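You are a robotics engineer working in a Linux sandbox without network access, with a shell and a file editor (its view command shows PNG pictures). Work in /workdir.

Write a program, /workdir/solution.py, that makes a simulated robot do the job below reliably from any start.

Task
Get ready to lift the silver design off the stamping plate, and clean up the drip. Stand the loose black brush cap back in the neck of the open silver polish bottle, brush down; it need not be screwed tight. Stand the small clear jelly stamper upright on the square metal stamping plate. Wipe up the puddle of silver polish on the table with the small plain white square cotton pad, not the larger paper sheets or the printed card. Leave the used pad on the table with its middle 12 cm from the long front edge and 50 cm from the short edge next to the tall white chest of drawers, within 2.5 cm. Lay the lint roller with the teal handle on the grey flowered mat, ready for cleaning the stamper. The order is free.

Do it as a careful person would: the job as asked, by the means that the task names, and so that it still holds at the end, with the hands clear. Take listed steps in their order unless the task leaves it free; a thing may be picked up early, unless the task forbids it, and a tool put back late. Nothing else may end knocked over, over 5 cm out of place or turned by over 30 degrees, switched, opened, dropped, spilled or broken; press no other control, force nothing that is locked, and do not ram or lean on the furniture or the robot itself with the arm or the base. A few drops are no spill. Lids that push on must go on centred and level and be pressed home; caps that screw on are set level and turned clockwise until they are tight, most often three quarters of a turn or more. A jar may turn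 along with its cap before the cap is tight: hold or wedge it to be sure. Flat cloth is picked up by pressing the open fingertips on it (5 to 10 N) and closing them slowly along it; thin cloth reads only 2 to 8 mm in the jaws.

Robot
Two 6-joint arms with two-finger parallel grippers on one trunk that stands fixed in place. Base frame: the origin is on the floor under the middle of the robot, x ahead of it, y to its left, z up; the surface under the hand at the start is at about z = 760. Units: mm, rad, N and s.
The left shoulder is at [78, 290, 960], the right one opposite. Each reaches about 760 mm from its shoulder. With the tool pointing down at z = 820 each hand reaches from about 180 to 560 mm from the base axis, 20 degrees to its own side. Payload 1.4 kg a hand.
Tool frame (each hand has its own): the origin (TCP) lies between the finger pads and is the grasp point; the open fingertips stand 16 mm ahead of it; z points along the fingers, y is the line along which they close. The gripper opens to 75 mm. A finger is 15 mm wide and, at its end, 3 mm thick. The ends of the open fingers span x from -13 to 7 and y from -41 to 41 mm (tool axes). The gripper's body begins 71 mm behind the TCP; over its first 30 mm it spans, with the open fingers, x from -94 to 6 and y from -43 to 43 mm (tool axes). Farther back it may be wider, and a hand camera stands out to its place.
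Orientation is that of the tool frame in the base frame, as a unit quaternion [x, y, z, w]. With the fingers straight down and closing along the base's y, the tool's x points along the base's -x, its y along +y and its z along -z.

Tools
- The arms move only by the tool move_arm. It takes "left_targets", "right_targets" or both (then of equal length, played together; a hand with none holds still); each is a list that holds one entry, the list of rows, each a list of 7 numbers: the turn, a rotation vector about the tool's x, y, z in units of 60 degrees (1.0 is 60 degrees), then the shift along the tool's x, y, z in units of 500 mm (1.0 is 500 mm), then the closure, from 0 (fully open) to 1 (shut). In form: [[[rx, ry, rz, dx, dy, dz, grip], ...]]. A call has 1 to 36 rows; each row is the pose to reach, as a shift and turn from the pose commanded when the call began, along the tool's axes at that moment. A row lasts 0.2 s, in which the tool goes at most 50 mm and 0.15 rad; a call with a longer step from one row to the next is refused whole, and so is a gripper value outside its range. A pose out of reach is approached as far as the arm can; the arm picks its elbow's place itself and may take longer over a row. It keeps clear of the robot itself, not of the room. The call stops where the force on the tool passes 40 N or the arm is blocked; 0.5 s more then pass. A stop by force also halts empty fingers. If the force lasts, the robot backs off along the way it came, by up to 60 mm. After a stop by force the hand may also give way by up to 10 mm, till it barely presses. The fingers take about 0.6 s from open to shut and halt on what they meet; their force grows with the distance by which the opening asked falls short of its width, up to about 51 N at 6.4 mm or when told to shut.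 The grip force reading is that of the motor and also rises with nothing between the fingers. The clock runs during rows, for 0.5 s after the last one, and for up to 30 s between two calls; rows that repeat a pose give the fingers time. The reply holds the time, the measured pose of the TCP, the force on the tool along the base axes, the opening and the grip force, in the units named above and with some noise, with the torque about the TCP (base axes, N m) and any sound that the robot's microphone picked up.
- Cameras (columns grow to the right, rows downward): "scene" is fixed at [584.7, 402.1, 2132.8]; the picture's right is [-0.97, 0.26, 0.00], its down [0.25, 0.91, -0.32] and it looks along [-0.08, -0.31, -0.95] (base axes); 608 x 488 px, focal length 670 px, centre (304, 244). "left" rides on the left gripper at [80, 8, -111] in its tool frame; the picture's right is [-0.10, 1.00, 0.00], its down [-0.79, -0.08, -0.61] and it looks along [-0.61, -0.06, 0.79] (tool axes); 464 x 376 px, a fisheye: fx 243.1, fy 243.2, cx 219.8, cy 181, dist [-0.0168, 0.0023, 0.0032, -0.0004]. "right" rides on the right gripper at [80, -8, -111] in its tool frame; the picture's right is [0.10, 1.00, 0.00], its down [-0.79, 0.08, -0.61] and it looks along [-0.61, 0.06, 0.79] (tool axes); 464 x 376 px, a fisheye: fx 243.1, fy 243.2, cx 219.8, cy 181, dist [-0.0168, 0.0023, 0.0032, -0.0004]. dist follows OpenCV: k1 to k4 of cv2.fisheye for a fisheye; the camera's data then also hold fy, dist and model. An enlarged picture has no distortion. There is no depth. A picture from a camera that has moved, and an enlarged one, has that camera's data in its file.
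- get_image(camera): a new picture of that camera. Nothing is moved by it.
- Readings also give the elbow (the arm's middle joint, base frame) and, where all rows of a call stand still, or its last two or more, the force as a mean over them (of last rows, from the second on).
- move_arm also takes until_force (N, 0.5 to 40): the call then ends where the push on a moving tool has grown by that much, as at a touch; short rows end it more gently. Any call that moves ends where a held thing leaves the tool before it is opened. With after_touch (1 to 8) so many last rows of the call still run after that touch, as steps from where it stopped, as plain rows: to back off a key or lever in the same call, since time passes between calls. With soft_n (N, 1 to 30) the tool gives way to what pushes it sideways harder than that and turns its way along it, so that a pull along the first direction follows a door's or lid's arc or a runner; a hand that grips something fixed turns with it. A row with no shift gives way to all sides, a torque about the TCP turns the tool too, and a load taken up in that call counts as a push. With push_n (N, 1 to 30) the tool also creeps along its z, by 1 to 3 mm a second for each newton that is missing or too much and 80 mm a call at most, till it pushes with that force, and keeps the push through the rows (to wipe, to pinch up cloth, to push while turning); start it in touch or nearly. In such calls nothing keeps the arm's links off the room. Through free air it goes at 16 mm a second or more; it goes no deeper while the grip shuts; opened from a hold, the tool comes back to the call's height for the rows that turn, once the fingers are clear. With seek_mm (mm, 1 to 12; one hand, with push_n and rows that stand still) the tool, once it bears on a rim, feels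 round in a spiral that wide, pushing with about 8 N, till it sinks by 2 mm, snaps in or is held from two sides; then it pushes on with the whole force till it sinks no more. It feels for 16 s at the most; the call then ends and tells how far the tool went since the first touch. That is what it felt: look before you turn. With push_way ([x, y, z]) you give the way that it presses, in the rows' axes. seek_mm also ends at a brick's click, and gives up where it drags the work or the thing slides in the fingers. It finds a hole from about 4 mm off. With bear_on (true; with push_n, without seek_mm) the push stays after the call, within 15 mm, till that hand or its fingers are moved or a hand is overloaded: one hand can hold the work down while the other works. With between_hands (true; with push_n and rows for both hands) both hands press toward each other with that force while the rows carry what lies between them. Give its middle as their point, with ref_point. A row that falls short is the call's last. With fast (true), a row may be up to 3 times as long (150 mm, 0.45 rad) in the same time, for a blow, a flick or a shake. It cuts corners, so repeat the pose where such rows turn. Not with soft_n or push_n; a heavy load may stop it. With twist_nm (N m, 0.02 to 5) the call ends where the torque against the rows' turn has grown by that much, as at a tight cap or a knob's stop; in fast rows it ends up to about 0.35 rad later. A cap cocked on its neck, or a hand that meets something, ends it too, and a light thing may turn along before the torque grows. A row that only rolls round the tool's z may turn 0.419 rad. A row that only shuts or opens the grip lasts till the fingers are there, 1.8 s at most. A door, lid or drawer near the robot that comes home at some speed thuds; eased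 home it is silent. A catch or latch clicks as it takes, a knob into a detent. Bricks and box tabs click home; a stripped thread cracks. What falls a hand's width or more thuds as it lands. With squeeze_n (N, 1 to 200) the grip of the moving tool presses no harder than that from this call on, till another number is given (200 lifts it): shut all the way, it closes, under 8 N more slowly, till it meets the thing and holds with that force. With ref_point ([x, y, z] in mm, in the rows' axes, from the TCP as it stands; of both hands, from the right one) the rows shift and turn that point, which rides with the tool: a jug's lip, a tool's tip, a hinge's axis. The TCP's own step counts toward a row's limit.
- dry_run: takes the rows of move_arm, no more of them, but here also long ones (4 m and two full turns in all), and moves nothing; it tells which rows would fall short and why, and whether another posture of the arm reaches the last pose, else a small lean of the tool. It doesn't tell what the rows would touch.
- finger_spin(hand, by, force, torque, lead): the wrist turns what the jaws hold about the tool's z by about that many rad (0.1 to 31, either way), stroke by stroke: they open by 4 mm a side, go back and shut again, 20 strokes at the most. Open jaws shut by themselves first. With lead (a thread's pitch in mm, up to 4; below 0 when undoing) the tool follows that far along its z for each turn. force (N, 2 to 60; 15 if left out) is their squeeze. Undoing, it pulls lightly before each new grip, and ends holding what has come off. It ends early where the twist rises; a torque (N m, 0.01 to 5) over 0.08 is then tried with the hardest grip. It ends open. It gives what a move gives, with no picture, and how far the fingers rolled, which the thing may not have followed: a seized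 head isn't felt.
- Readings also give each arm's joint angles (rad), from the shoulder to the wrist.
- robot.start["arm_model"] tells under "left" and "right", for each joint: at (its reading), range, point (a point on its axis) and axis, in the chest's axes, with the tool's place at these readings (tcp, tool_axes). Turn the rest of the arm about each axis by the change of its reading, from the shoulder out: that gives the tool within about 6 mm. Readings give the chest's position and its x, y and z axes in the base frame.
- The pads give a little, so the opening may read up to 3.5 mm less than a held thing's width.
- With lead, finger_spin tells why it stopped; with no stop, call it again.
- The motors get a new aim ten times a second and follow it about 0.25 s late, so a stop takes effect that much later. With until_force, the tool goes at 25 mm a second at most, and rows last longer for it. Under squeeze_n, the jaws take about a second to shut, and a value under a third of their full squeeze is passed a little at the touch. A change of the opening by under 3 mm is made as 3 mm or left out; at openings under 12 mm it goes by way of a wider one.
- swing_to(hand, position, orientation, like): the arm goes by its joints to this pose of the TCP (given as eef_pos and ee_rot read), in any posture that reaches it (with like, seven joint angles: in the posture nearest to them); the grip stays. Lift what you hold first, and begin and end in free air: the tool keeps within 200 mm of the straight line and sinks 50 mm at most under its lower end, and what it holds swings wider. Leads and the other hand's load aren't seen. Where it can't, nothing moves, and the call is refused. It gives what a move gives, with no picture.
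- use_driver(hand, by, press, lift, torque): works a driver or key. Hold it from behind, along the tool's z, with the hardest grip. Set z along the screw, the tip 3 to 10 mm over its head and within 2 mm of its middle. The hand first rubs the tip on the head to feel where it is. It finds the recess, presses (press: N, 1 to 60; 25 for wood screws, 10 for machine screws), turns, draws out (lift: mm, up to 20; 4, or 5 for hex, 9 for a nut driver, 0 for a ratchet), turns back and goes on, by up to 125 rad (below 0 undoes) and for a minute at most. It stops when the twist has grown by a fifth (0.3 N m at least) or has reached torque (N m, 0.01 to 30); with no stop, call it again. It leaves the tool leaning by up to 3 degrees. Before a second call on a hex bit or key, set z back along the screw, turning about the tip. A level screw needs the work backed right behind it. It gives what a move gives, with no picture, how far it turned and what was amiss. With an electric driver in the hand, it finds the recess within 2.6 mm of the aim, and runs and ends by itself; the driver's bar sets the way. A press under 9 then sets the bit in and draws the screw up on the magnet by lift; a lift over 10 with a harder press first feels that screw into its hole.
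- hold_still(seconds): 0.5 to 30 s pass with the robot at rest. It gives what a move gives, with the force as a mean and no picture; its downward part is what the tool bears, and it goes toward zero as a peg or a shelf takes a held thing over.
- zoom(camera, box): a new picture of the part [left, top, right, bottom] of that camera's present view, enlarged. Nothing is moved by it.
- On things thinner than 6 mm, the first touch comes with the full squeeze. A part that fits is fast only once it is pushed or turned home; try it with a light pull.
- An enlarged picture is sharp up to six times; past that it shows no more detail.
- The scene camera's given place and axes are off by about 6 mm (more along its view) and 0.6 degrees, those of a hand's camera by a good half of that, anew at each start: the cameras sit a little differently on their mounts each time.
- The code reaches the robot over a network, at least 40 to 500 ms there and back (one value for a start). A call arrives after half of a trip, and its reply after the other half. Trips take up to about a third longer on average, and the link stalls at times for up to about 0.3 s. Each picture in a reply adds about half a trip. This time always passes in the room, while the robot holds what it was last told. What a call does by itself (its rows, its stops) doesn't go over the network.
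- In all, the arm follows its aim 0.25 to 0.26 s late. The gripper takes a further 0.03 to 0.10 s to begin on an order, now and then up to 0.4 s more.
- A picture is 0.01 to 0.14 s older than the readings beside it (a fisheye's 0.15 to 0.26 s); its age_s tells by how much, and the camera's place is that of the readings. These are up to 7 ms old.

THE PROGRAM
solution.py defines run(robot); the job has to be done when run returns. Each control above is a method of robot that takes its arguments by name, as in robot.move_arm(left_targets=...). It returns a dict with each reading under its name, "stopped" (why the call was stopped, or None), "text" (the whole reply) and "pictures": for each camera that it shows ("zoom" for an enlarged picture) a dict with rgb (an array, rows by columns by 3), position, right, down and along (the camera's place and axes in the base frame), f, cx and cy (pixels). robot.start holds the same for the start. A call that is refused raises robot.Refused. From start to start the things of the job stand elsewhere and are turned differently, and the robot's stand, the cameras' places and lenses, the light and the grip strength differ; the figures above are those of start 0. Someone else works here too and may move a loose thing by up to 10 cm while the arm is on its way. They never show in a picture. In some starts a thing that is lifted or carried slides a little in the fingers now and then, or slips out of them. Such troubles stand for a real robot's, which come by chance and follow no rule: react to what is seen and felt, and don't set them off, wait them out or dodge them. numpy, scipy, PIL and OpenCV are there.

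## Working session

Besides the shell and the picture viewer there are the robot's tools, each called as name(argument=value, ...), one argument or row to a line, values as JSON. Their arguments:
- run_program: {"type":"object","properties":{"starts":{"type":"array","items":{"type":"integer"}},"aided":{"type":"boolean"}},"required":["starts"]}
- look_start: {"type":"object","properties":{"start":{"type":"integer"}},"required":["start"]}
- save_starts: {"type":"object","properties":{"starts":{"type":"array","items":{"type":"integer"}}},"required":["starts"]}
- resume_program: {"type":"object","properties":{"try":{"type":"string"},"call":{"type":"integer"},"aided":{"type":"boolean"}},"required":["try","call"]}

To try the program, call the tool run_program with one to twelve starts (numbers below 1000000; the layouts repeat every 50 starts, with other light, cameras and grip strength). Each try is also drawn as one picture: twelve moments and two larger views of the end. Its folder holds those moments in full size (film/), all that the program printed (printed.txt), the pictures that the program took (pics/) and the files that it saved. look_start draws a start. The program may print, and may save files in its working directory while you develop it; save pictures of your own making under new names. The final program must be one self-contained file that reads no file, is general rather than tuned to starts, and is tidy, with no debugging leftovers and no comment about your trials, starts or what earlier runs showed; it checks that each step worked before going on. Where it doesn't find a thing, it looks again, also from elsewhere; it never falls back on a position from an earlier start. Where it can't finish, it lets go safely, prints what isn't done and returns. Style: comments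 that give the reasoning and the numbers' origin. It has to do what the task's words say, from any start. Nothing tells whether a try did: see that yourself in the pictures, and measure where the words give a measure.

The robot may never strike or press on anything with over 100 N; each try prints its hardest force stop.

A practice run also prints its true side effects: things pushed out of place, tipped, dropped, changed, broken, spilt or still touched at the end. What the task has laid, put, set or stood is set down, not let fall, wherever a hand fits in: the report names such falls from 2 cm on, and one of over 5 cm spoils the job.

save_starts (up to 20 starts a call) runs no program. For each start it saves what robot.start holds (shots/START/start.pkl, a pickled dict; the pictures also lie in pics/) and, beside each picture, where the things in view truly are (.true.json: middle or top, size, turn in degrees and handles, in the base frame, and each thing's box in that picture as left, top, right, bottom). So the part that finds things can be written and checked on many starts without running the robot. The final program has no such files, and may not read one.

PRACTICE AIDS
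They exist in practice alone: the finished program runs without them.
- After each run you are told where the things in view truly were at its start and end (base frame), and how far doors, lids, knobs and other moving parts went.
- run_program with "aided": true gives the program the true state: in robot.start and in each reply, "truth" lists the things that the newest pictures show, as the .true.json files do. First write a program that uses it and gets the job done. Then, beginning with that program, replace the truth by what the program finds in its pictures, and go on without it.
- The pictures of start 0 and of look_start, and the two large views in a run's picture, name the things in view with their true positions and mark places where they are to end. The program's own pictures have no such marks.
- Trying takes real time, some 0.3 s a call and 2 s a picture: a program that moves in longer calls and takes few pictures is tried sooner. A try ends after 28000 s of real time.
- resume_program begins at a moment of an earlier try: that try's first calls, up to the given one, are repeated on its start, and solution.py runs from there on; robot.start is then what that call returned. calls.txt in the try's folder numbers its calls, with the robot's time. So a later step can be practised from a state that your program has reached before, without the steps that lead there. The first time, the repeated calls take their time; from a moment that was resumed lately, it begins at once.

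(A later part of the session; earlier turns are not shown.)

View /workdir/v/a.png

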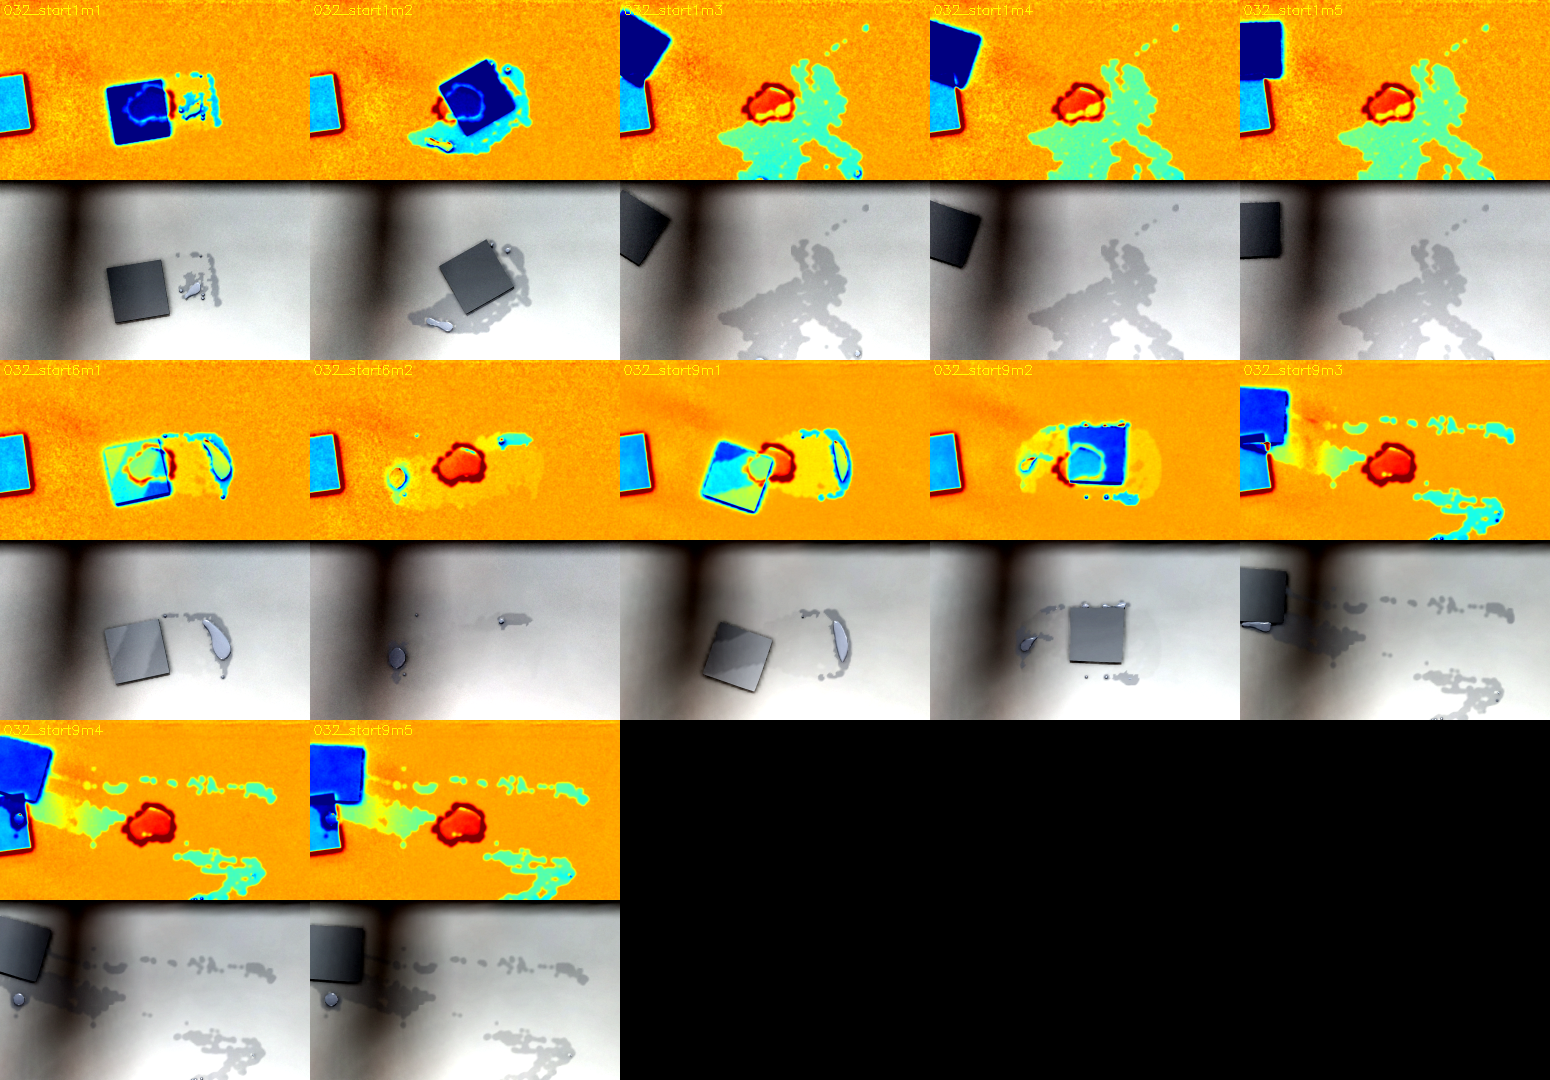

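```bash
cd /workdir; for r in 031_start6 032_start1 031_start1 032_start6 031_start9 029_start9; do echo == $r; n=$(grep -m1 pressed runs/$r/log.txt | sed 's/\[\([0-9]*\)\].*/\1/'); grep -m4 "pressed\|glide" runs/$r/log.txt | cut -c1-110; python t26.py $r right $((n-1)) $((n+4)) | cut -c1-150 | grep -v "^$" | sed 's/  */ /g; s/lag.*dq/dq/'; done
```

```text
== 031_start6
[63]   pressed [-1.9 -1.7  1.5]
[64]   glide [ 0.7 92.1  0. ] 6 [-247.7  -62.4   17.8] F [-2.1, -3.5, 3.1]
[65]   glide [-1.  86.8  0. ] 5 [-248.9   22.6   17.4] F [-5.6, -8.3, 3.7]
[67]   glide [  0.3 -43.1   0. ] 6 [-244.1    9.4   18.1] F [2.7, 5.5, 5.1]
62 3 None cmd [ -5.2 -5.2 -12.1] dq [-3 14 12 -6 1 -1] F [-1.6, -0.8, 2.7] T [0.06, -0.04, -0.04] 
63 8 1 cmd [0. 0. 0.] dq [-2 13 12 -6 1 0] F [-3.1, -1.0, 3.8] T [-0.03, 0.0, -0.03] 
64 16 1 cmd [ 1.4 92.8 -0.2] dq [ 6 18 3 5 0 15] F [-2.1, -3.5, 3.1] T [0.06, 0.01, 0.07] 
65 20 1 cmd [-1.3 87.7 0.1] dq [ 9 17 5 -1 -3 18] F [-5.6, -8.3, 3.7] T [0.05, -0.01, 0.03] 
== 032_start1
[60]   pressed [-0.2  0.6  2.4]
[61]   glide [-0.5 79.8  0. ] 6 [-248.5  -72.6   18.4] F [-3.1, -3.6, 3.9]
[62]   glide [ -0.1 112.4   0. ] 5 [-247.9   37.    18.1] F [-4.7, -5.9, 4.1]
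[63]   glide [ -0.6 -57.2   0. ] 5 [-243.2   17.4   18.7] F [0.8, 6.3, 4.8]
59 2 None cmd [-0. 1.7 -4.2] dq [ 5 0 6 -7 6 4] F [-0.8, -1.3, 1.9] T [0.02, 0.05, 0.03] 
60 8 1 cmd [0. 0. 0.] dq [ 4 -4 2 2 6 3] F [-0.1, -1.1, 4.0] T [-0.08, 0.06, 0.04] 
61 16 1 cmd [-0.3 79.8 1. ] dq [11 -1 -5 3 12 10] F [-3.1, -3.6, 3.9] T [-0.02, 0.0, 0.09] 
62 24 1 cmd [ -0.2 113.2 1.2] dq [ 14 11 -25 14 12 12] F [-4.7, -5.9, 4.1] T [0.02, -0.01, 0.05] 
63 12 1 cmd [ 0.1 -57.5 -0.4] dq [-15 -26 24 96 73 -18] F [0.8, 6.3, 4.8] T [-0.16, 0.04, -0.08] 
== 031_start1
[63]   pressed [-0.3  0.1  2.4]
[64]   glide [-0.2 90.1  0. ] 6 [-249.1  -61.2   18.4] F [-3.5, -3.3, 2.6]
[67]   glide [ 0.5 86.   0. ] 1 [-248.2   21.9   18. ] F [-5.5, -9.1, 4.7]
[69]   glide [ -0.4 -42.1   0. ] 6 [-244.2    9.9   18.6] F [1.9, 5.2, 5.5]
62 2 None cmd [-0.3 0.7 -5.1] dq [ 0 2 -6 6 -1 0] F [2.1, 0.0, 2.1] T [0.0, 0.04, 0.03] 
63 8 1 cmd [0. 0. 0.] dq [-1 -1 -6 11 -1 -1] F [-0.7, -1.6, 4.7] T [-0.09, 0.05, 0.04] 
64 16 1 cmd [ 0.4 89.9 2.4] dq [ 0 0 -14 17 0 3] F [-3.5, -3.3, 2.6] T [0.0, 0.04, 0.1] 
65 36 1 cmd [ 0.6 35.2 1. ] dq [ 1 3 -21 21 -2 7] F [-3.0, -4.5, 4.6] T [0.01, 0.02, 0.1] 
66 36 1 cmd [ 0.4 35.1 0.9] dq [ 3 3 -23 19 -1 8] F [-6.1, -8.1, 4.9] T [0.01, -0.02, 0.1] 
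== 032_start6
[60]   pressed [-2.5 -0.5  2. ]
[61]   glide [ 1.6 81.   0. ] 6 [-249.1  -72.2   18. ] F [-5.2, -5.6, 4.1]
[62]   glide [  0.4 111.6   0. ] 10 [-249.1   38.7   17.4] F [-4.2, -6.5, 3.3]
[63]   glide [  0.4 -59.3   0. ] 10 [-242.7    6.5   18.4] F [4.1, 7.2, 4.8]
59 2 None cmd [-0.3 -2.1 -5.9] dq [-2 1 0 1 7 4] F [-0.7, -1.2, 3.1] T [-0.03, 0.01, 0.02] 
60 8 1 cmd [0. 0. 0.] dq [-1 1 -1 5 8 5] F [1.3, -0.6, 4.8] T [-0.05, -0.04, -0.02] 
61 16 1 cmd [ 2.9 81.4 0.4] dq [ 1 4 -7 6 8 13] F [-5.2, -5.6, 4.1] T [0.02, -0.03, 0.09] 
62 12 1 cmd [ 0.9 112.5 1. ] dq [ -1 17 -29 23 5 10] F [-4.2, -6.5, 3.3] T [0.03, 0.0, 0.01] 
63 8 1 cmd [ 0.5 -59.7 -0.5] dq [-17 -5 -1 95 53 -12] F [4.1, 7.2, 4.8] T [-0.15, 0.07, -0.05] 
== 031_start9
[52]   pressed [-1.4 -0.2  2.8]
[53]   glide [ 1.8 90.8  0. ] 6 [-245.9  -63.2   19. ] F [-3.2, -4.3, 7.8]
[54]   glide [-2.9  5.4  0. ] 6 [-246.8  -57.5   19. ] F [-1.7, -4.2, 7.2]
[56]   glide [-1.9 84.4  0. ] 2 [-249.9   26.1   19. ] F [-2.7, -7.2, 7.8]
51 2 None cmd [ 0.9 -1.4 -4.8] dq [ 1 3 2 -6 10 -1] F [2.4, 1.4, 2.3] T [-0.08, -0.03, -0.05] 
52 8 5 cmd [0. 0. 0.] dq [ 1 2 1 -3 13 -1] F [-0.1, -0.2, 8.7] T [-0.09, -0.11, -0.04] 
53 16 5 cmd [ 4.1 87.6 0.3] dq [ 13 12 -17 13 11 12] F [-3.2, -4.3, 7.8] T [-0.01, -0.1, 0.05] 
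54 4 5 cmd [-2.8 5.2 -0. ] dq [ 15 9 -12 14 10 10] F [-1.7, -4.2, 7.2] T [-0.04, -0.02, 0.03] 
55 36 5 cmd [-0.3 68. 0.5] dq [ 12 14 -20 14 9 8] F [-2.5, -5.4, 7.5] T [-0.03, -0.04, 0.05] 
== 029_start9
[50]   pressed [-1.9 -0.3  2.8]
[51]   glide [ 2.2 88.3  0. ] 5 [-245.   -63.    19.3] F [-2.4, -4.1, 2.9]
[62]   glide [-3.7 95.   0. ] 0.25 [-247.7   28.8   19.7] F [-2.5, -6.9, 4.2]
[64]   glide [  -0.9 -156.8    0. ] 5 [-233.5  -90.4   20. ] F [2.6, 5.5, 5.9]
49 2 None cmd [ 2.1 1.6 -3.1] dq [-1 0 -7 -8 0 0] F [-2.2, -0.8, 3.9] T [-0.02, 0.04, -0.07] 
50 8 1 cmd [0. 0. 0.] dq [ 0 -1 -5 -9 -1 2] F [-3.3, -1.2, 3.9] T [-0.03, -0.09, 0.0] 
51 20 1 cmd [ 3.8 85.7 0.9] dq [ 12 4 -15 8 8 20] F [-2.4, -4.1, 2.9] T [0.0, -0.03, 0.04] 
52 36 1 cmd [0. 8.9 0.1] dq [ 11 4 -16 6 6 16] F [-3.1, -4.3, 4.0] T [-0.02, 0.07, 0.03] 
53 36 1 cmd [-0.3 8.9 0.1] dq [ 11 4 -16 11 7 18] F [-3.3, -4.4, 4.9] T [0.01, -0.04, 0.03] 
```

```bash
cd /workdir; python - <<'E'
s=open('exp6.py').read()
i=s.index("    b=measure('0');push")
s=s[:i]+"""    b=measure('0');push,step,up=VARIANT[s];print(push,step,up)
    if up=='pinch':
        e=new(40,7)
        for op in (34,28,22,16,10,5,0): a.play([a.aim]*2,op,push_n=7)
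        e.release();e.x=np.r_[P-[0,65],0];a.swing([a.solve(*e.over(35))[0]]);a.locate();a.settle(*e.over(push),1.5,3);snap('low')
        for k in range(3): a.glide(np.array([0,33.,0]),e.R,step);snap(str(k))
        e.pressing=True;e.release();snap('up');e.x=np.r_[P-[0,110],0];a.swing([a.solve(*e.over(35))[0]]);a.locate();a.settle(*e.over(8),2,2);a.jaws(30);e.pressing=True
    else:
        e=new(24,push);go(b-[0,70],6,8)
        if up is None: go(P+[0,40],step,12)
        else:
            a.play([(a.aim[0]+up*UP,a.aim[1])]*2);a.glide(at_height(P+[0,44]-a.pose()[0][:2],0),e.R,step)
        snap('0');e.PUSH=1;go(P-[0,30],5,15)
    measure('1')
VARIANT={9:(1,5,None),1:(1,3,None),4:(1,7,None),6:(4,5,None),13:(9,5,None),19:(1,5,1.5),0:(1,1.5,3),2:(7,2,'pinch')}
"""
open('exp6.py','w').write(s)
E
```

```text
(no output)
```

run_program(
  starts=[9,1,4,6,13,19,0,2],
)

```text
start 9: the program ran to its end; ended at 117 s after 65 calls; force stops 0; side effects: none; picture: runs/033_start9/film.png
truly, at the start (base frame, mm): polish brush cap middle [591.0, 35.0, 770.0], turned 32.0 degrees; silver stamping polish middle [497.0, 64.0, 785.0], turned -37.0 degrees; jelly stamper middle [633.0, 139.0, 784.0], turned -161.0 degrees; penguin stamping plate middle [589.0, 62.0, 762.0], turned 126.0 degrees; cotton pad middle [350.0, -100.0, 761.0], its own corners [[319.0, -77.0, 761.0], [327.0, -131.0, 761.0], [381.0, -123.0, 761.0], [373.0, -69.0, 761.0]], 100% lying open; table front strip top [305.0, 50.0, 760.0], turned -90.0 degrees; lint roller middle [339.0, 461.0, 783.0], turned 3.0 degrees; flowered work mat middle [598.0, 50.0, 761.0], turned -90.0 degrees; practice nail on the grey stand middle [483.0, 165.0, 778.0], turned -78.0 degrees; practice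 nail on the white stand middle [490.0, 220.0, 778.0], turned -95.0 degrees; practice nail on the pink stand middle [500.0, 305.0, 777.0], turned -86.0 degrees; polish brush cap middle [505.0, -205.0, 798.0], turned -115.0 degrees; practice nail on the black stand middle [550.0, 225.0, 778.0], turned -104.0 degrees; blue stamping polish middle [505.0, -205.0, 783.0], turned -115.0 degrees; practice nail on the yellow stand middle [505.0, 365.0, 777.0], turned -68.0 degrees; sticky roll middle [390.0, 463.0, 783.0], turned to -0.0 degrees (shut 0.0, open 360.0)
truly, at the end (base frame, mm): polish brush cap middle [591.0, 35.0, 770.0], turned 32.0 degrees; silver stamping polish middle [497.0, 64.0, 785.0], turned -37.0 degrees; jelly stamper middle [633.0, 139.0, 784.0], turned -161.0 degrees; penguin stamping plate middle [589.0, 62.0, 762.0], turned 126.0 degrees; cotton pad middle [353.0, 24.0, 761.0], its own corners [[321.0, 46.0, 761.0], [331.0, -8.0, 761.0], [385.0, 2.0, 761.0], [375.0, 56.0, 761.0]], 100% lying open; table front strip top [305.0, 50.0, 760.0], turned -90.0 degrees; lint roller middle [339.0, 461.0, 783.0], turned 3.0 degrees; flowered work mat middle [598.0, 50.0, 761.0], turned -90.0 degrees; sticky roll middle [390.0, 463.0, 783.0], turned to -0.0 degrees (shut 0.0, open 360.0)
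truly, parts that move: sticky roll turns from 0 (shut) to 360 (open) degrees: -0 at the start, -0 to -0 on the way, -0 at the end; jelly stamper head slides from 0 (shut) to 4 (open) mm: -0 at the start, -0 to -0 on the way, -0 at the end
1 5 None

start 1: the program ran to its end; ended at 118 s after 77 calls; force stops 0; side effects: none; picture: runs/033_start1/film.png
truly, at the start (base frame, mm): polish brush cap middle [591.0, 35.0, 770.0], turned 32.0 degrees; silver stamping polish middle [506.0, 38.0, 785.0], turned 76.0 degrees; jelly stamper middle [612.0, 233.0, 784.0], turned 47.0 degrees; penguin stamping plate middle [589.0, 62.0, 762.0], turned 126.0 degrees; cotton pad middle [350.0, -100.0, 761.0], its own corners [[319.0, -77.0, 761.0], [327.0, -131.0, 761.0], [381.0, -123.0, 761.0], [373.0, -69.0, 761.0]], 100% lying open; table front strip top [305.0, 50.0, 760.0], turned -90.0 degrees; lint roller middle [381.0, 378.0, 783.0], turned -129.0 degrees; flowered work mat middle [598.0, 50.0, 761.0], turned -90.0 degrees; practice nail on the grey stand middle [483.0, 165.0, 778.0], turned -78.0 degrees; sticky roll middle [349.0, 338.0, 783.0], turned to -0.0 degrees (shut 0.0, open 360.0); practice nail on the white stand middle [490.0, 220.0, 778.0], turned -95.0 degrees; polish brush cap middle [505.0, -205.0, 798.0], turned -115.0 degrees; blue stamping polish middle [505.0, -205.0, 783.0], turned -115.0 degrees; practice nail on the pink stand middle [500.0, 305.0, 777.0], turned -86.0 degrees; practice nail on the black stand middle [550.0, 225.0, 778.0], turned -104.0 degrees; polish brush cap middle [515.0, -265.0, 798.0], turned -101.0 degrees
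truly, at the end (base frame, mm): polish brush cap middle [591.0, 35.0, 770.0], turned 32.0 degrees; silver stamping polish middle [506.0, 38.0, 785.0], turned 76.0 degrees; jelly stamper middle [612.0, 233.0, 784.0], turned 47.0 degrees; penguin stamping plate middle [589.0, 62.0, 762.0], turned 126.0 degrees; cotton pad middle [356.0, 28.0, 761.0], its own corners [[324.0, 50.0, 761.0], [333.0, -4.0, 761.0], [387.0, 5.0, 761.0], [379.0, 59.0, 761.0]], 100% lying open; table front strip top [305.0, 50.0, 760.0], turned -90.0 degrees; lint roller middle [381.0, 378.0, 783.0], turned -129.0 degrees; flowered work mat middle [598.0, 50.0, 761.0], turned -90.0 degrees; sticky roll middle [349.0, 338.0, 783.0], turned to -0.0 degrees (shut 0.0, open 360.0)
truly, parts that move: sticky roll turns from 0 (shut) to 360 (open) degrees: -0 at the start, -0 to -0 on the way, -0 at the end; jelly stamper head slides from 0 (shut) to 4 (open) mm: -0 at the start, -0 to -0 on the way, -0 at the end
1 3 None

start 4: the program ran to its end; ended at 143 s after 68 calls; force stops 0; side effects: none; picture: runs/033_start4/film.png
truly, at the start (base frame, mm): polish brush cap middle [591.0, -15.0, 770.0], turned 32.0 degrees; silver stamping polish middle [530.0, -147.0, 785.0], turned -17.0 degrees; jelly stamper middle [720.0, 177.0, 784.0], turned 75.0 degrees; penguin stamping plate middle [589.0, 12.0, 762.0], turned 126.0 degrees; cotton pad middle [350.0, -150.0, 761.0], its own corners [[319.0, -127.0, 761.0], [327.0, -181.0, 761.0], [381.0, -173.0, 761.0], [373.0, -119.0, 761.0]], 100% lying open; table front strip top [305.0, 0.0, 760.0], turned -90.0 degrees; lint roller middle [358.0, 186.0, 783.0], turned 73.0 degrees; flowered work mat middle [598.0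, 0.0, 761.0], turned -90.0 degrees; sticky roll middle [373.0, 236.0, 783.0], turned to -0.0 degrees (shut 0.0, open 360.0); practice nail on the grey stand middle [483.0, 115.0, 778.0], turned -78.0 degrees; practice nail on the white stand middle [490.0, 170.0, 778.0], turned -95.0 degrees; polish brush cap middle [505.0, -255.0, 798.0], turned -115.0 degrees; blue stamping polish middle [505.0, -255.0, 783.0], turned -115.0 degrees; practice nail on the pink stand middle [500.0, 255.0, 777.0], turned -86.0 degrees; polish brush cap middle [515.0, -315.0, 798.0], turned -101.0 degrees; practice nail on the black stand middle [550.0, 175.0, 778.0], turned -104.0 degrees
truly, at the end (base frame, mm): polish brush cap middle [591.0, -15.0, 770.0], turned 32.0 degrees; silver stamping polish middle [530.0, -147.0, 785.0], turned -17.0 degrees; jelly stamper middle [720.0, 177.0, 784.0], turned 75.0 degrees; penguin stamping plate middle [589.0, 12.0, 762.0], turned 126.0 degrees; cotton pad middle [354.0, -26.0, 761.0], its own corners [[324.0, -1.0, 761.0], [328.0, -56.0, 761.0], [383.0, -51.0, 761.0], [379.0, 4.0, 761.0]], 100% lying open; table front strip top [305.0, 0.0, 760.0], turned -90.0 degrees; lint roller middle [358.0, 186.0, 783.0], turned 73.0 degrees; flowered work mat middle [598.0, 0.0, 761.0], turned -90.0 degrees; sticky roll middle [373.0, 236.0, 783.0], turned to -0.0 degrees (shut 0.0, open 360.0)
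truly, parts that move: sticky roll turns from 0 (shut) to 360 (open) degrees: -0 at the start, -0 to -0 on the way, -0 at the end
1 7 None

start 6: the program ran to its end; ended at 135 s after 73 calls; force stops 0; side effects: none; picture: runs/033_start6/film.png
truly, at the start (base frame, mm): polish brush cap middle [591.0, 35.0, 770.0], turned 32.0 degrees; silver stamping polish middle [516.0, 60.0, 785.0], turned 91.0 degrees; jelly stamper middle [595.0, 154.0, 784.0], turned -146.0 degrees; penguin stamping plate middle [589.0, 62.0, 762.0], turned 126.0 degrees; cotton pad middle [350.0, -100.0, 761.0], its own corners [[319.0, -77.0, 761.0], [327.0, -131.0, 761.0], [381.0, -123.0, 761.0], [373.0, -69.0, 761.0]], 100% lying open; table front strip top [305.0, 50.0, 760.0], turned -90.0 degrees; lint roller middle [353.0, 393.0, 783.0], turned -154.0 degrees; flowered work mat middle [598.0, 50.0, 761.0], turned -90.0 degrees; sticky roll middle [306.0, 370.0, 783.0], turned to -0.0 degrees (shut 0.0, open 360.0); practice nail on the white stand middle [490.0, 220.0, 778.0], turned -95.0 degrees; practice nail on the grey stand middle [483.0, 165.0, 778.0], turned -78.0 degrees; practice nail on the pink stand middle [500.0, 305.0, 777.0], turned -86.0 degrees; practice nail on the yellow stand middle [505.0, 365.0, 777.0], turned -68.0 degrees; practice nail on the black stand middle [550.0, 225.0, 778.0], turned -104.0 degrees; practice nail on the green stand middle [560.0, 305.0, 777.0], turned -77.0 degrees; jelly stamper head middle [595.0, 154.0, 813.0], slid to -0.0 (shut 0.0, open 4.0)
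truly, at the end (base frame, mm): polish brush cap middle [591.0, 35.0, 770.0], turned 32.0 degrees; silver stamping polish middle [516.0, 60.0, 785.0], turned 91.0 degrees; jelly stamper middle [595.0, 154.0, 784.0], turned -146.0 degrees; penguin stamping plate middle [589.0, 62.0, 762.0], turned 126.0 degrees; cotton pad middle [356.0, 29.0, 761.0], its own corners [[323.0, 49.0, 761.0], [336.0, -4.0, 761.0], [390.0, 9.0, 761.0], [376.0, 63.0, 761.0]], 100% lying open; table front strip top [305.0, 50.0, 760.0], turned -90.0 degrees; lint roller middle [353.0, 393.0, 783.0], turned -154.0 degrees; flowered work mat middle [598.0, 50.0, 761.0], turned -90.0 degrees; sticky roll middle [306.0, 370.0, 783.0], turned to -0.0 degrees (shut 0.0, open 360.0)
truly, parts that move: sticky roll turns from 0 (shut) to 360 (open) degrees: -0 at the start, -0 to -0 on the way, -0 at the end; jelly stamper head slides from 0 (shut) to 4 (open) mm: -0 at the start, -0 to -0 on the way, -0 at the end
4 5 None

start 13: the program ran to its end; ended at 114 s after 67 calls; force stops 0; side effects: none; picture: runs/033_start13/film.png
truly, at the start (base frame, mm): polish brush cap middle [591.0, 35.0, 770.0], turned 32.0 degrees; silver stamping polish middle [498.0, -122.0, 785.0], turned -55.0 degrees; jelly stamper middle [663.0, 157.0, 784.0], turned -100.0 degrees; penguin stamping plate middle [589.0, 62.0, 762.0], turned 126.0 degrees; cotton pad middle [350.0, -100.0, 761.0], its own corners [[319.0, -77.0, 761.0], [327.0, -131.0, 761.0], [381.0, -123.0, 761.0], [373.0, -69.0, 761.0]], 100% lying open; table front strip top [305.0, 50.0, 760.0], turned -90.0 degrees; lint roller middle [345.0, 330.0, 783.0], turned -165.0 degrees; flowered work mat middle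 [598.0, 50.0, 761.0], turned -90.0 degrees; sticky roll middle [295.0, 316.0, 783.0], turned to -0.0 degrees (shut 0.0, open 360.0); polish brush cap middle [505.0, -205.0, 798.0], turned -115.0 degrees; blue stamping polish middle [505.0, -205.0, 783.0], turned -115.0 degrees; polish brush cap middle [515.0, -265.0, 798.0], turned -101.0 degrees; practice nail on the grey stand middle [483.0, 165.0, 778.0], turned -78.0 degrees; practice nail on the white stand middle [490.0, 220.0, 778.0], turned -95.0 degrees; white stamping polish middle [515.0, -265.0, 783.0], turned -101.0 degrees; polish brush cap middle [575.0, -210.0, 798.0], turned -87.0 degrees
truly, at the end (base frame, mm): polish brush cap middle [591.0, 35.0, 770.0], turned 32.0 degrees; silver stamping polish middle [498.0, -122.0, 785.0], turned -55.0 degrees; jelly stamper middle [663.0, 157.0, 784.0], turned -100.0 degrees; penguin stamping plate middle [589.0, 62.0, 762.0], turned 126.0 degrees; cotton pad middle [353.0, 25.0, 761.0], its own corners [[322.0, 48.0, 761.0], [331.0, -7.0, 761.0], [385.0, 2.0, 761.0], [376.0, 57.0, 761.0]], 100% lying open; table front strip top [305.0, 50.0, 760.0], turned -90.0 degrees; lint roller middle [345.0, 330.0, 783.0], turned -165.0 degrees; flowered work mat middle [598.0, 50.0, 761.0], turned -90.0 degrees; sticky roll middle [295.0, 316.0, 783.0], turned to -0.0 degrees (shut 0.0, open 360.0)
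truly, parts that move: sticky roll turns from 0 (shut) to 360 (open) degrees: -0 at the start, -0 to -0 on the way, -0 at the end; jelly stamper head slides from 0 (shut) to 4 (open) mm: -0 at the start, -0 to -0 on the way, -0 at the end
9 5 None

start 19: the program ran to its end; ended at 119 s after 80 calls; force stops 0; side effects: none; picture: runs/033_start19/film.png
truly, at the start (base frame, mm): polish brush cap middle [591.0, -15.0, 770.0], turned 32.0 degrees; silver stamping polish middle [531.0, -102.0, 785.0], turned 47.0 degrees; jelly stamper middle [539.0, 105.0, 784.0], turned -112.0 degrees; penguin stamping plate middle [589.0, 12.0, 762.0], turned 126.0 degrees; cotton pad middle [350.0, -150.0, 761.0], its own corners [[319.0, -127.0, 761.0], [327.0, -181.0, 761.0], [381.0, -173.0, 761.0], [373.0, -119.0, 761.0]], 100% lying open; table front strip top [305.0, 0.0, 760.0], turned -90.0 degrees; lint roller middle [331.0, 259.0, 783.0], turned 119.0 degrees; flowered work mat middle [598.0, 0.0, 761.0], turned -90.0 degrees; sticky roll middle [306.0, 304.0, 783.0], turned to -0.0 degrees (shut 0.0, open 360.0); polish brush cap middle [505.0, -255.0, 798.0], turned -115.0 degrees; practice nail on the grey stand middle [483.0, 115.0, 778.0], turned -78.0 degrees; practice nail on the white stand middle [490.0, 170.0, 778.0], turned -95.0 degrees; jelly stamper head middle [539.0, 105.0, 813.0], slid to -0.0 (shut 0.0, open 4.0); blue stamping polish middle [505.0, -255.0, 783.0], turned -115.0 degrees; practice nail on the pink stand middle [500.0, 255.0, 777.0], turned -86.0 degrees; polish brush cap middle [515.0, -315.0, 798.0], turned -101.0 degrees
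truly, at the end (base frame, mm): polish brush cap middle [591.0, -15.0, 770.0], turned 32.0 degrees; silver stamping polish middle [531.0, -102.0, 785.0], turned 47.0 degrees; jelly stamper middle [539.0, 105.0, 784.0], turned -112.0 degrees; penguin stamping plate middle [589.0, 12.0, 762.0], turned 126.0 degrees; cotton pad middle [355.0, -25.0, 761.0], its own corners [[324.0, -2.0, 761.0], [332.0, -56.0, 761.0], [386.0, -48.0, 761.0], [378.0, 6.0, 761.0]], 100% lying open; table front strip top [305.0, 0.0, 760.0], turned -90.0 degrees; lint roller middle [331.0, 259.0, 783.0], turned 119.0 degrees; flowered work mat middle [598.0, 0.0, 761.0], turned -90.0 degrees; sticky roll middle [306.0, 304.0, 783.0], turned to -0.0 degrees (shut 0.0, open 360.0); polish brush cap middle [520.0, -380.0, 798.0], turned -59.0 degrees
truly, parts that move: sticky roll turns from 0 (shut) to 360 (open) degrees: -0 at the start, -0 to -0 on the way, -0 at the end; jelly stamper head slides from 0 (shut) to 4 (open) mm: -0 at the start, -0 to -0 on the way, -0 at the end
1 5 1.5

start 0: the program ran to its end; ended at 111 s after 64 calls; force stops 0; side effects: none; picture: runs/033_start0/film.png
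truly, at the start (base frame, mm): polish brush cap middle [641.0, 35.0, 770.0], turned 32.0 degrees; silver stamping polish middle [564.0, 45.0, 785.0], turned -66.0 degrees; jelly stamper middle [654.0, 183.0, 784.0], turned -109.0 degrees; penguin stamping plate middle [639.0, 62.0, 762.0], turned 126.0 degrees; cotton pad middle [400.0, -100.0, 761.0], its own corners [[369.0, -77.0, 761.0], [377.0, -131.0, 761.0], [431.0, -123.0, 761.0], [423.0, -69.0, 761.0]], 100% lying open; table front strip top [355.0, 50.0, 760.0], turned -90.0 degrees; lint roller middle [380.0, 295.0, 783.0], turned -150.0 degrees; flowered work mat middle [648.0, 50.0, 761.0], turned -90.0 degrees; sticky roll middle [336.0, 270.0, 783.0], turned to -0.0 degrees (shut 0.0, open 360.0); practice nail on the grey stand middle [533.0, 165.0, 778.0], turned -78.0 degrees; practice nail on the white stand middle [540.0, 220.0, 778.0], turned -95.0 degrees; polish brush cap middle [555.0, -205.0, 798.0], turned -115.0 degrees; practice nail on the pink stand middle [550.0, 305.0, 777.0], turned -86.0 degrees; practice nail on the black stand middle [600.0, 225.0, 778.0], turned -104.0 degrees; blue stamping polish middle [555.0, -205.0, 783.0], turned -115.0 degrees; jelly stamper head middle [654.0, 183.0, 813.0], slid to -0.0 (shut 0.0, open 4.0)
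truly, at the end (base frame, mm): polish brush cap middle [641.0, 35.0, 770.0], turned 32.0 degrees; silver stamping polish middle [564.0, 45.0, 785.0], turned -66.0 degrees; jelly stamper middle [654.0, 183.0, 784.0], turned -109.0 degrees; penguin stamping plate middle [639.0, 62.0, 762.0], turned 126.0 degrees; cotton pad middle [398.0, 20.0, 761.0], its own corners [[367.0, 44.0, 761.0], [374.0, -11.0, 761.0], [429.0, -3.0, 761.0], [421.0, 51.0, 761.0]], 100% lying open; table front strip top [355.0, 50.0, 760.0], turned -90.0 degrees; lint roller middle [380.0, 295.0, 783.0], turned -150.0 degrees; flowered work mat middle [648.0, 50.0, 761.0], turned -90.0 degrees; sticky roll middle [336.0, 270.0, 783.0], turned to -0.0 degrees (shut 0.0, open 360.0)
truly, parts that move: sticky roll turns from 0 (shut) to 360 (open) degrees: -0 at the start, -0 to -0 on the way, -0 at the end; jelly stamper head slides from 0 (shut) to 4 (open) mm: -0 at the start, -0 to -0 on the way, -0 at the end
1 1.5 3

start 2: the program ran to its end; ended at 169 s after 102 calls; force stops 0; side effects: none; picture: runs/033_start2/film.png
truly, at the start (base frame, mm): polish brush cap middle [641.0, -15.0, 770.0], turned 32.0 degrees; silver stamping polish middle [572.0, -12.0, 785.0], turned 156.0 degrees; jelly stamper middle [662.0, 178.0, 784.0], turned -6.0 degrees; penguin stamping plate middle [639.0, 12.0, 762.0], turned 126.0 degrees; cotton pad middle [400.0, -150.0, 761.0], its own corners [[369.0, -127.0, 761.0], [377.0, -181.0, 761.0], [431.0, -173.0, 761.0], [423.0, -119.0, 761.0]], 100% lying open; table front strip top [355.0, 0.0, 760.0], turned -90.0 degrees; lint roller middle [353.0, 170.0, 783.0], turned -140.0 degrees; flowered work mat middle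 [648.0, 0.0, 761.0], turned -90.0 degrees; sticky roll middle [314.0, 137.0, 783.0], turned to -0.0 degrees (shut 0.0, open 360.0); practice nail on the grey stand middle [533.0, 115.0, 778.0], turned -78.0 degrees; practice nail on the white stand middle [540.0, 170.0, 778.0], turned -95.0 degrees; practice nail on the pink stand middle [550.0, 255.0, 777.0], turned -86.0 degrees; practice nail on the black stand middle [600.0, 175.0, 778.0], turned -104.0 degrees; polish brush cap middle [555.0, -255.0, 798.0], turned -115.0 degrees; practice nail on the yellow stand middle [555.0, 315.0, 777.0], turned -68.0 degrees; practice nail on the green stand middle [610.0, 255.0, 777.0], turned -77.0 degrees
truly, at the end (base frame, mm): polish brush cap middle [641.0, -15.0, 770.0], turned 32.0 degrees; silver stamping polish middle [572.0, -12.0, 785.0], turned 156.0 degrees; jelly stamper middle [662.0, 178.0, 784.0], turned -6.0 degrees; penguin stamping plate middle [639.0, 12.0, 762.0], turned 126.0 degrees; cotton pad middle [400.0, -109.0, 769.0], its own corners [[373.0, -86.0, 767.0], [392.0, -127.0, 761.0], [429.0, -131.0, 775.0], [405.0, -88.0, 761.0]], 60% lying open; table front strip top [355.0, 0.0, 760.0], turned -90.0 degrees; lint roller middle [353.0, 170.0, 783.0], turned -140.0 degrees; flowered work mat middle [648.0, 0.0, 761.0], turned -90.0 degrees
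truly, parts that move: sticky roll turns from 0 (shut) to 360 (open) degrees: -0 at the start, -0 to -0 on the way, -0 at the end; jelly stamper head slides from 0 (shut) to 4 (open) mm: -0 at the start, -0 to -0 on the way, -0 at the end
7 2 pinch
```

```bash
cd /workdir; cat > t29.py <<'E'
from data import *
ims=[]
for run in sys.argv[1:]:
    V=dev.views(run,M);t=open(f'runs/{run}/printed.txt').read().strip()[:30]
    for v in [v for v in V if v.tag[0]=='w' and v.tag!='wideplan']: ims.append(label(cv2.resize(bright(v.rgb[0:340,50:430],.8),(250,224),interpolation=cv2.INTER_AREA),run[9:]+v.tag+' '+t))
    for v in [v for v in V if v.tag[0]=='m' and v.tag[1:].isdigit() and v.tag!='m0']:
        ims.append(label(cv2.resize(np.uint8(np.clip((v.rgb[90:390,200:535]/np.median(v.rgb[:,300:],axis=(0,1))-.6)/.6,0,1)*255),(250,224),interpolation=cv2.INTER_AREA),run[9:]+v.tag))
save('v/a.png',tile(ims,6))
E
python t29.py 033_start{9,1,4,6,13,19,0,2}
```

```text
(no output)
```

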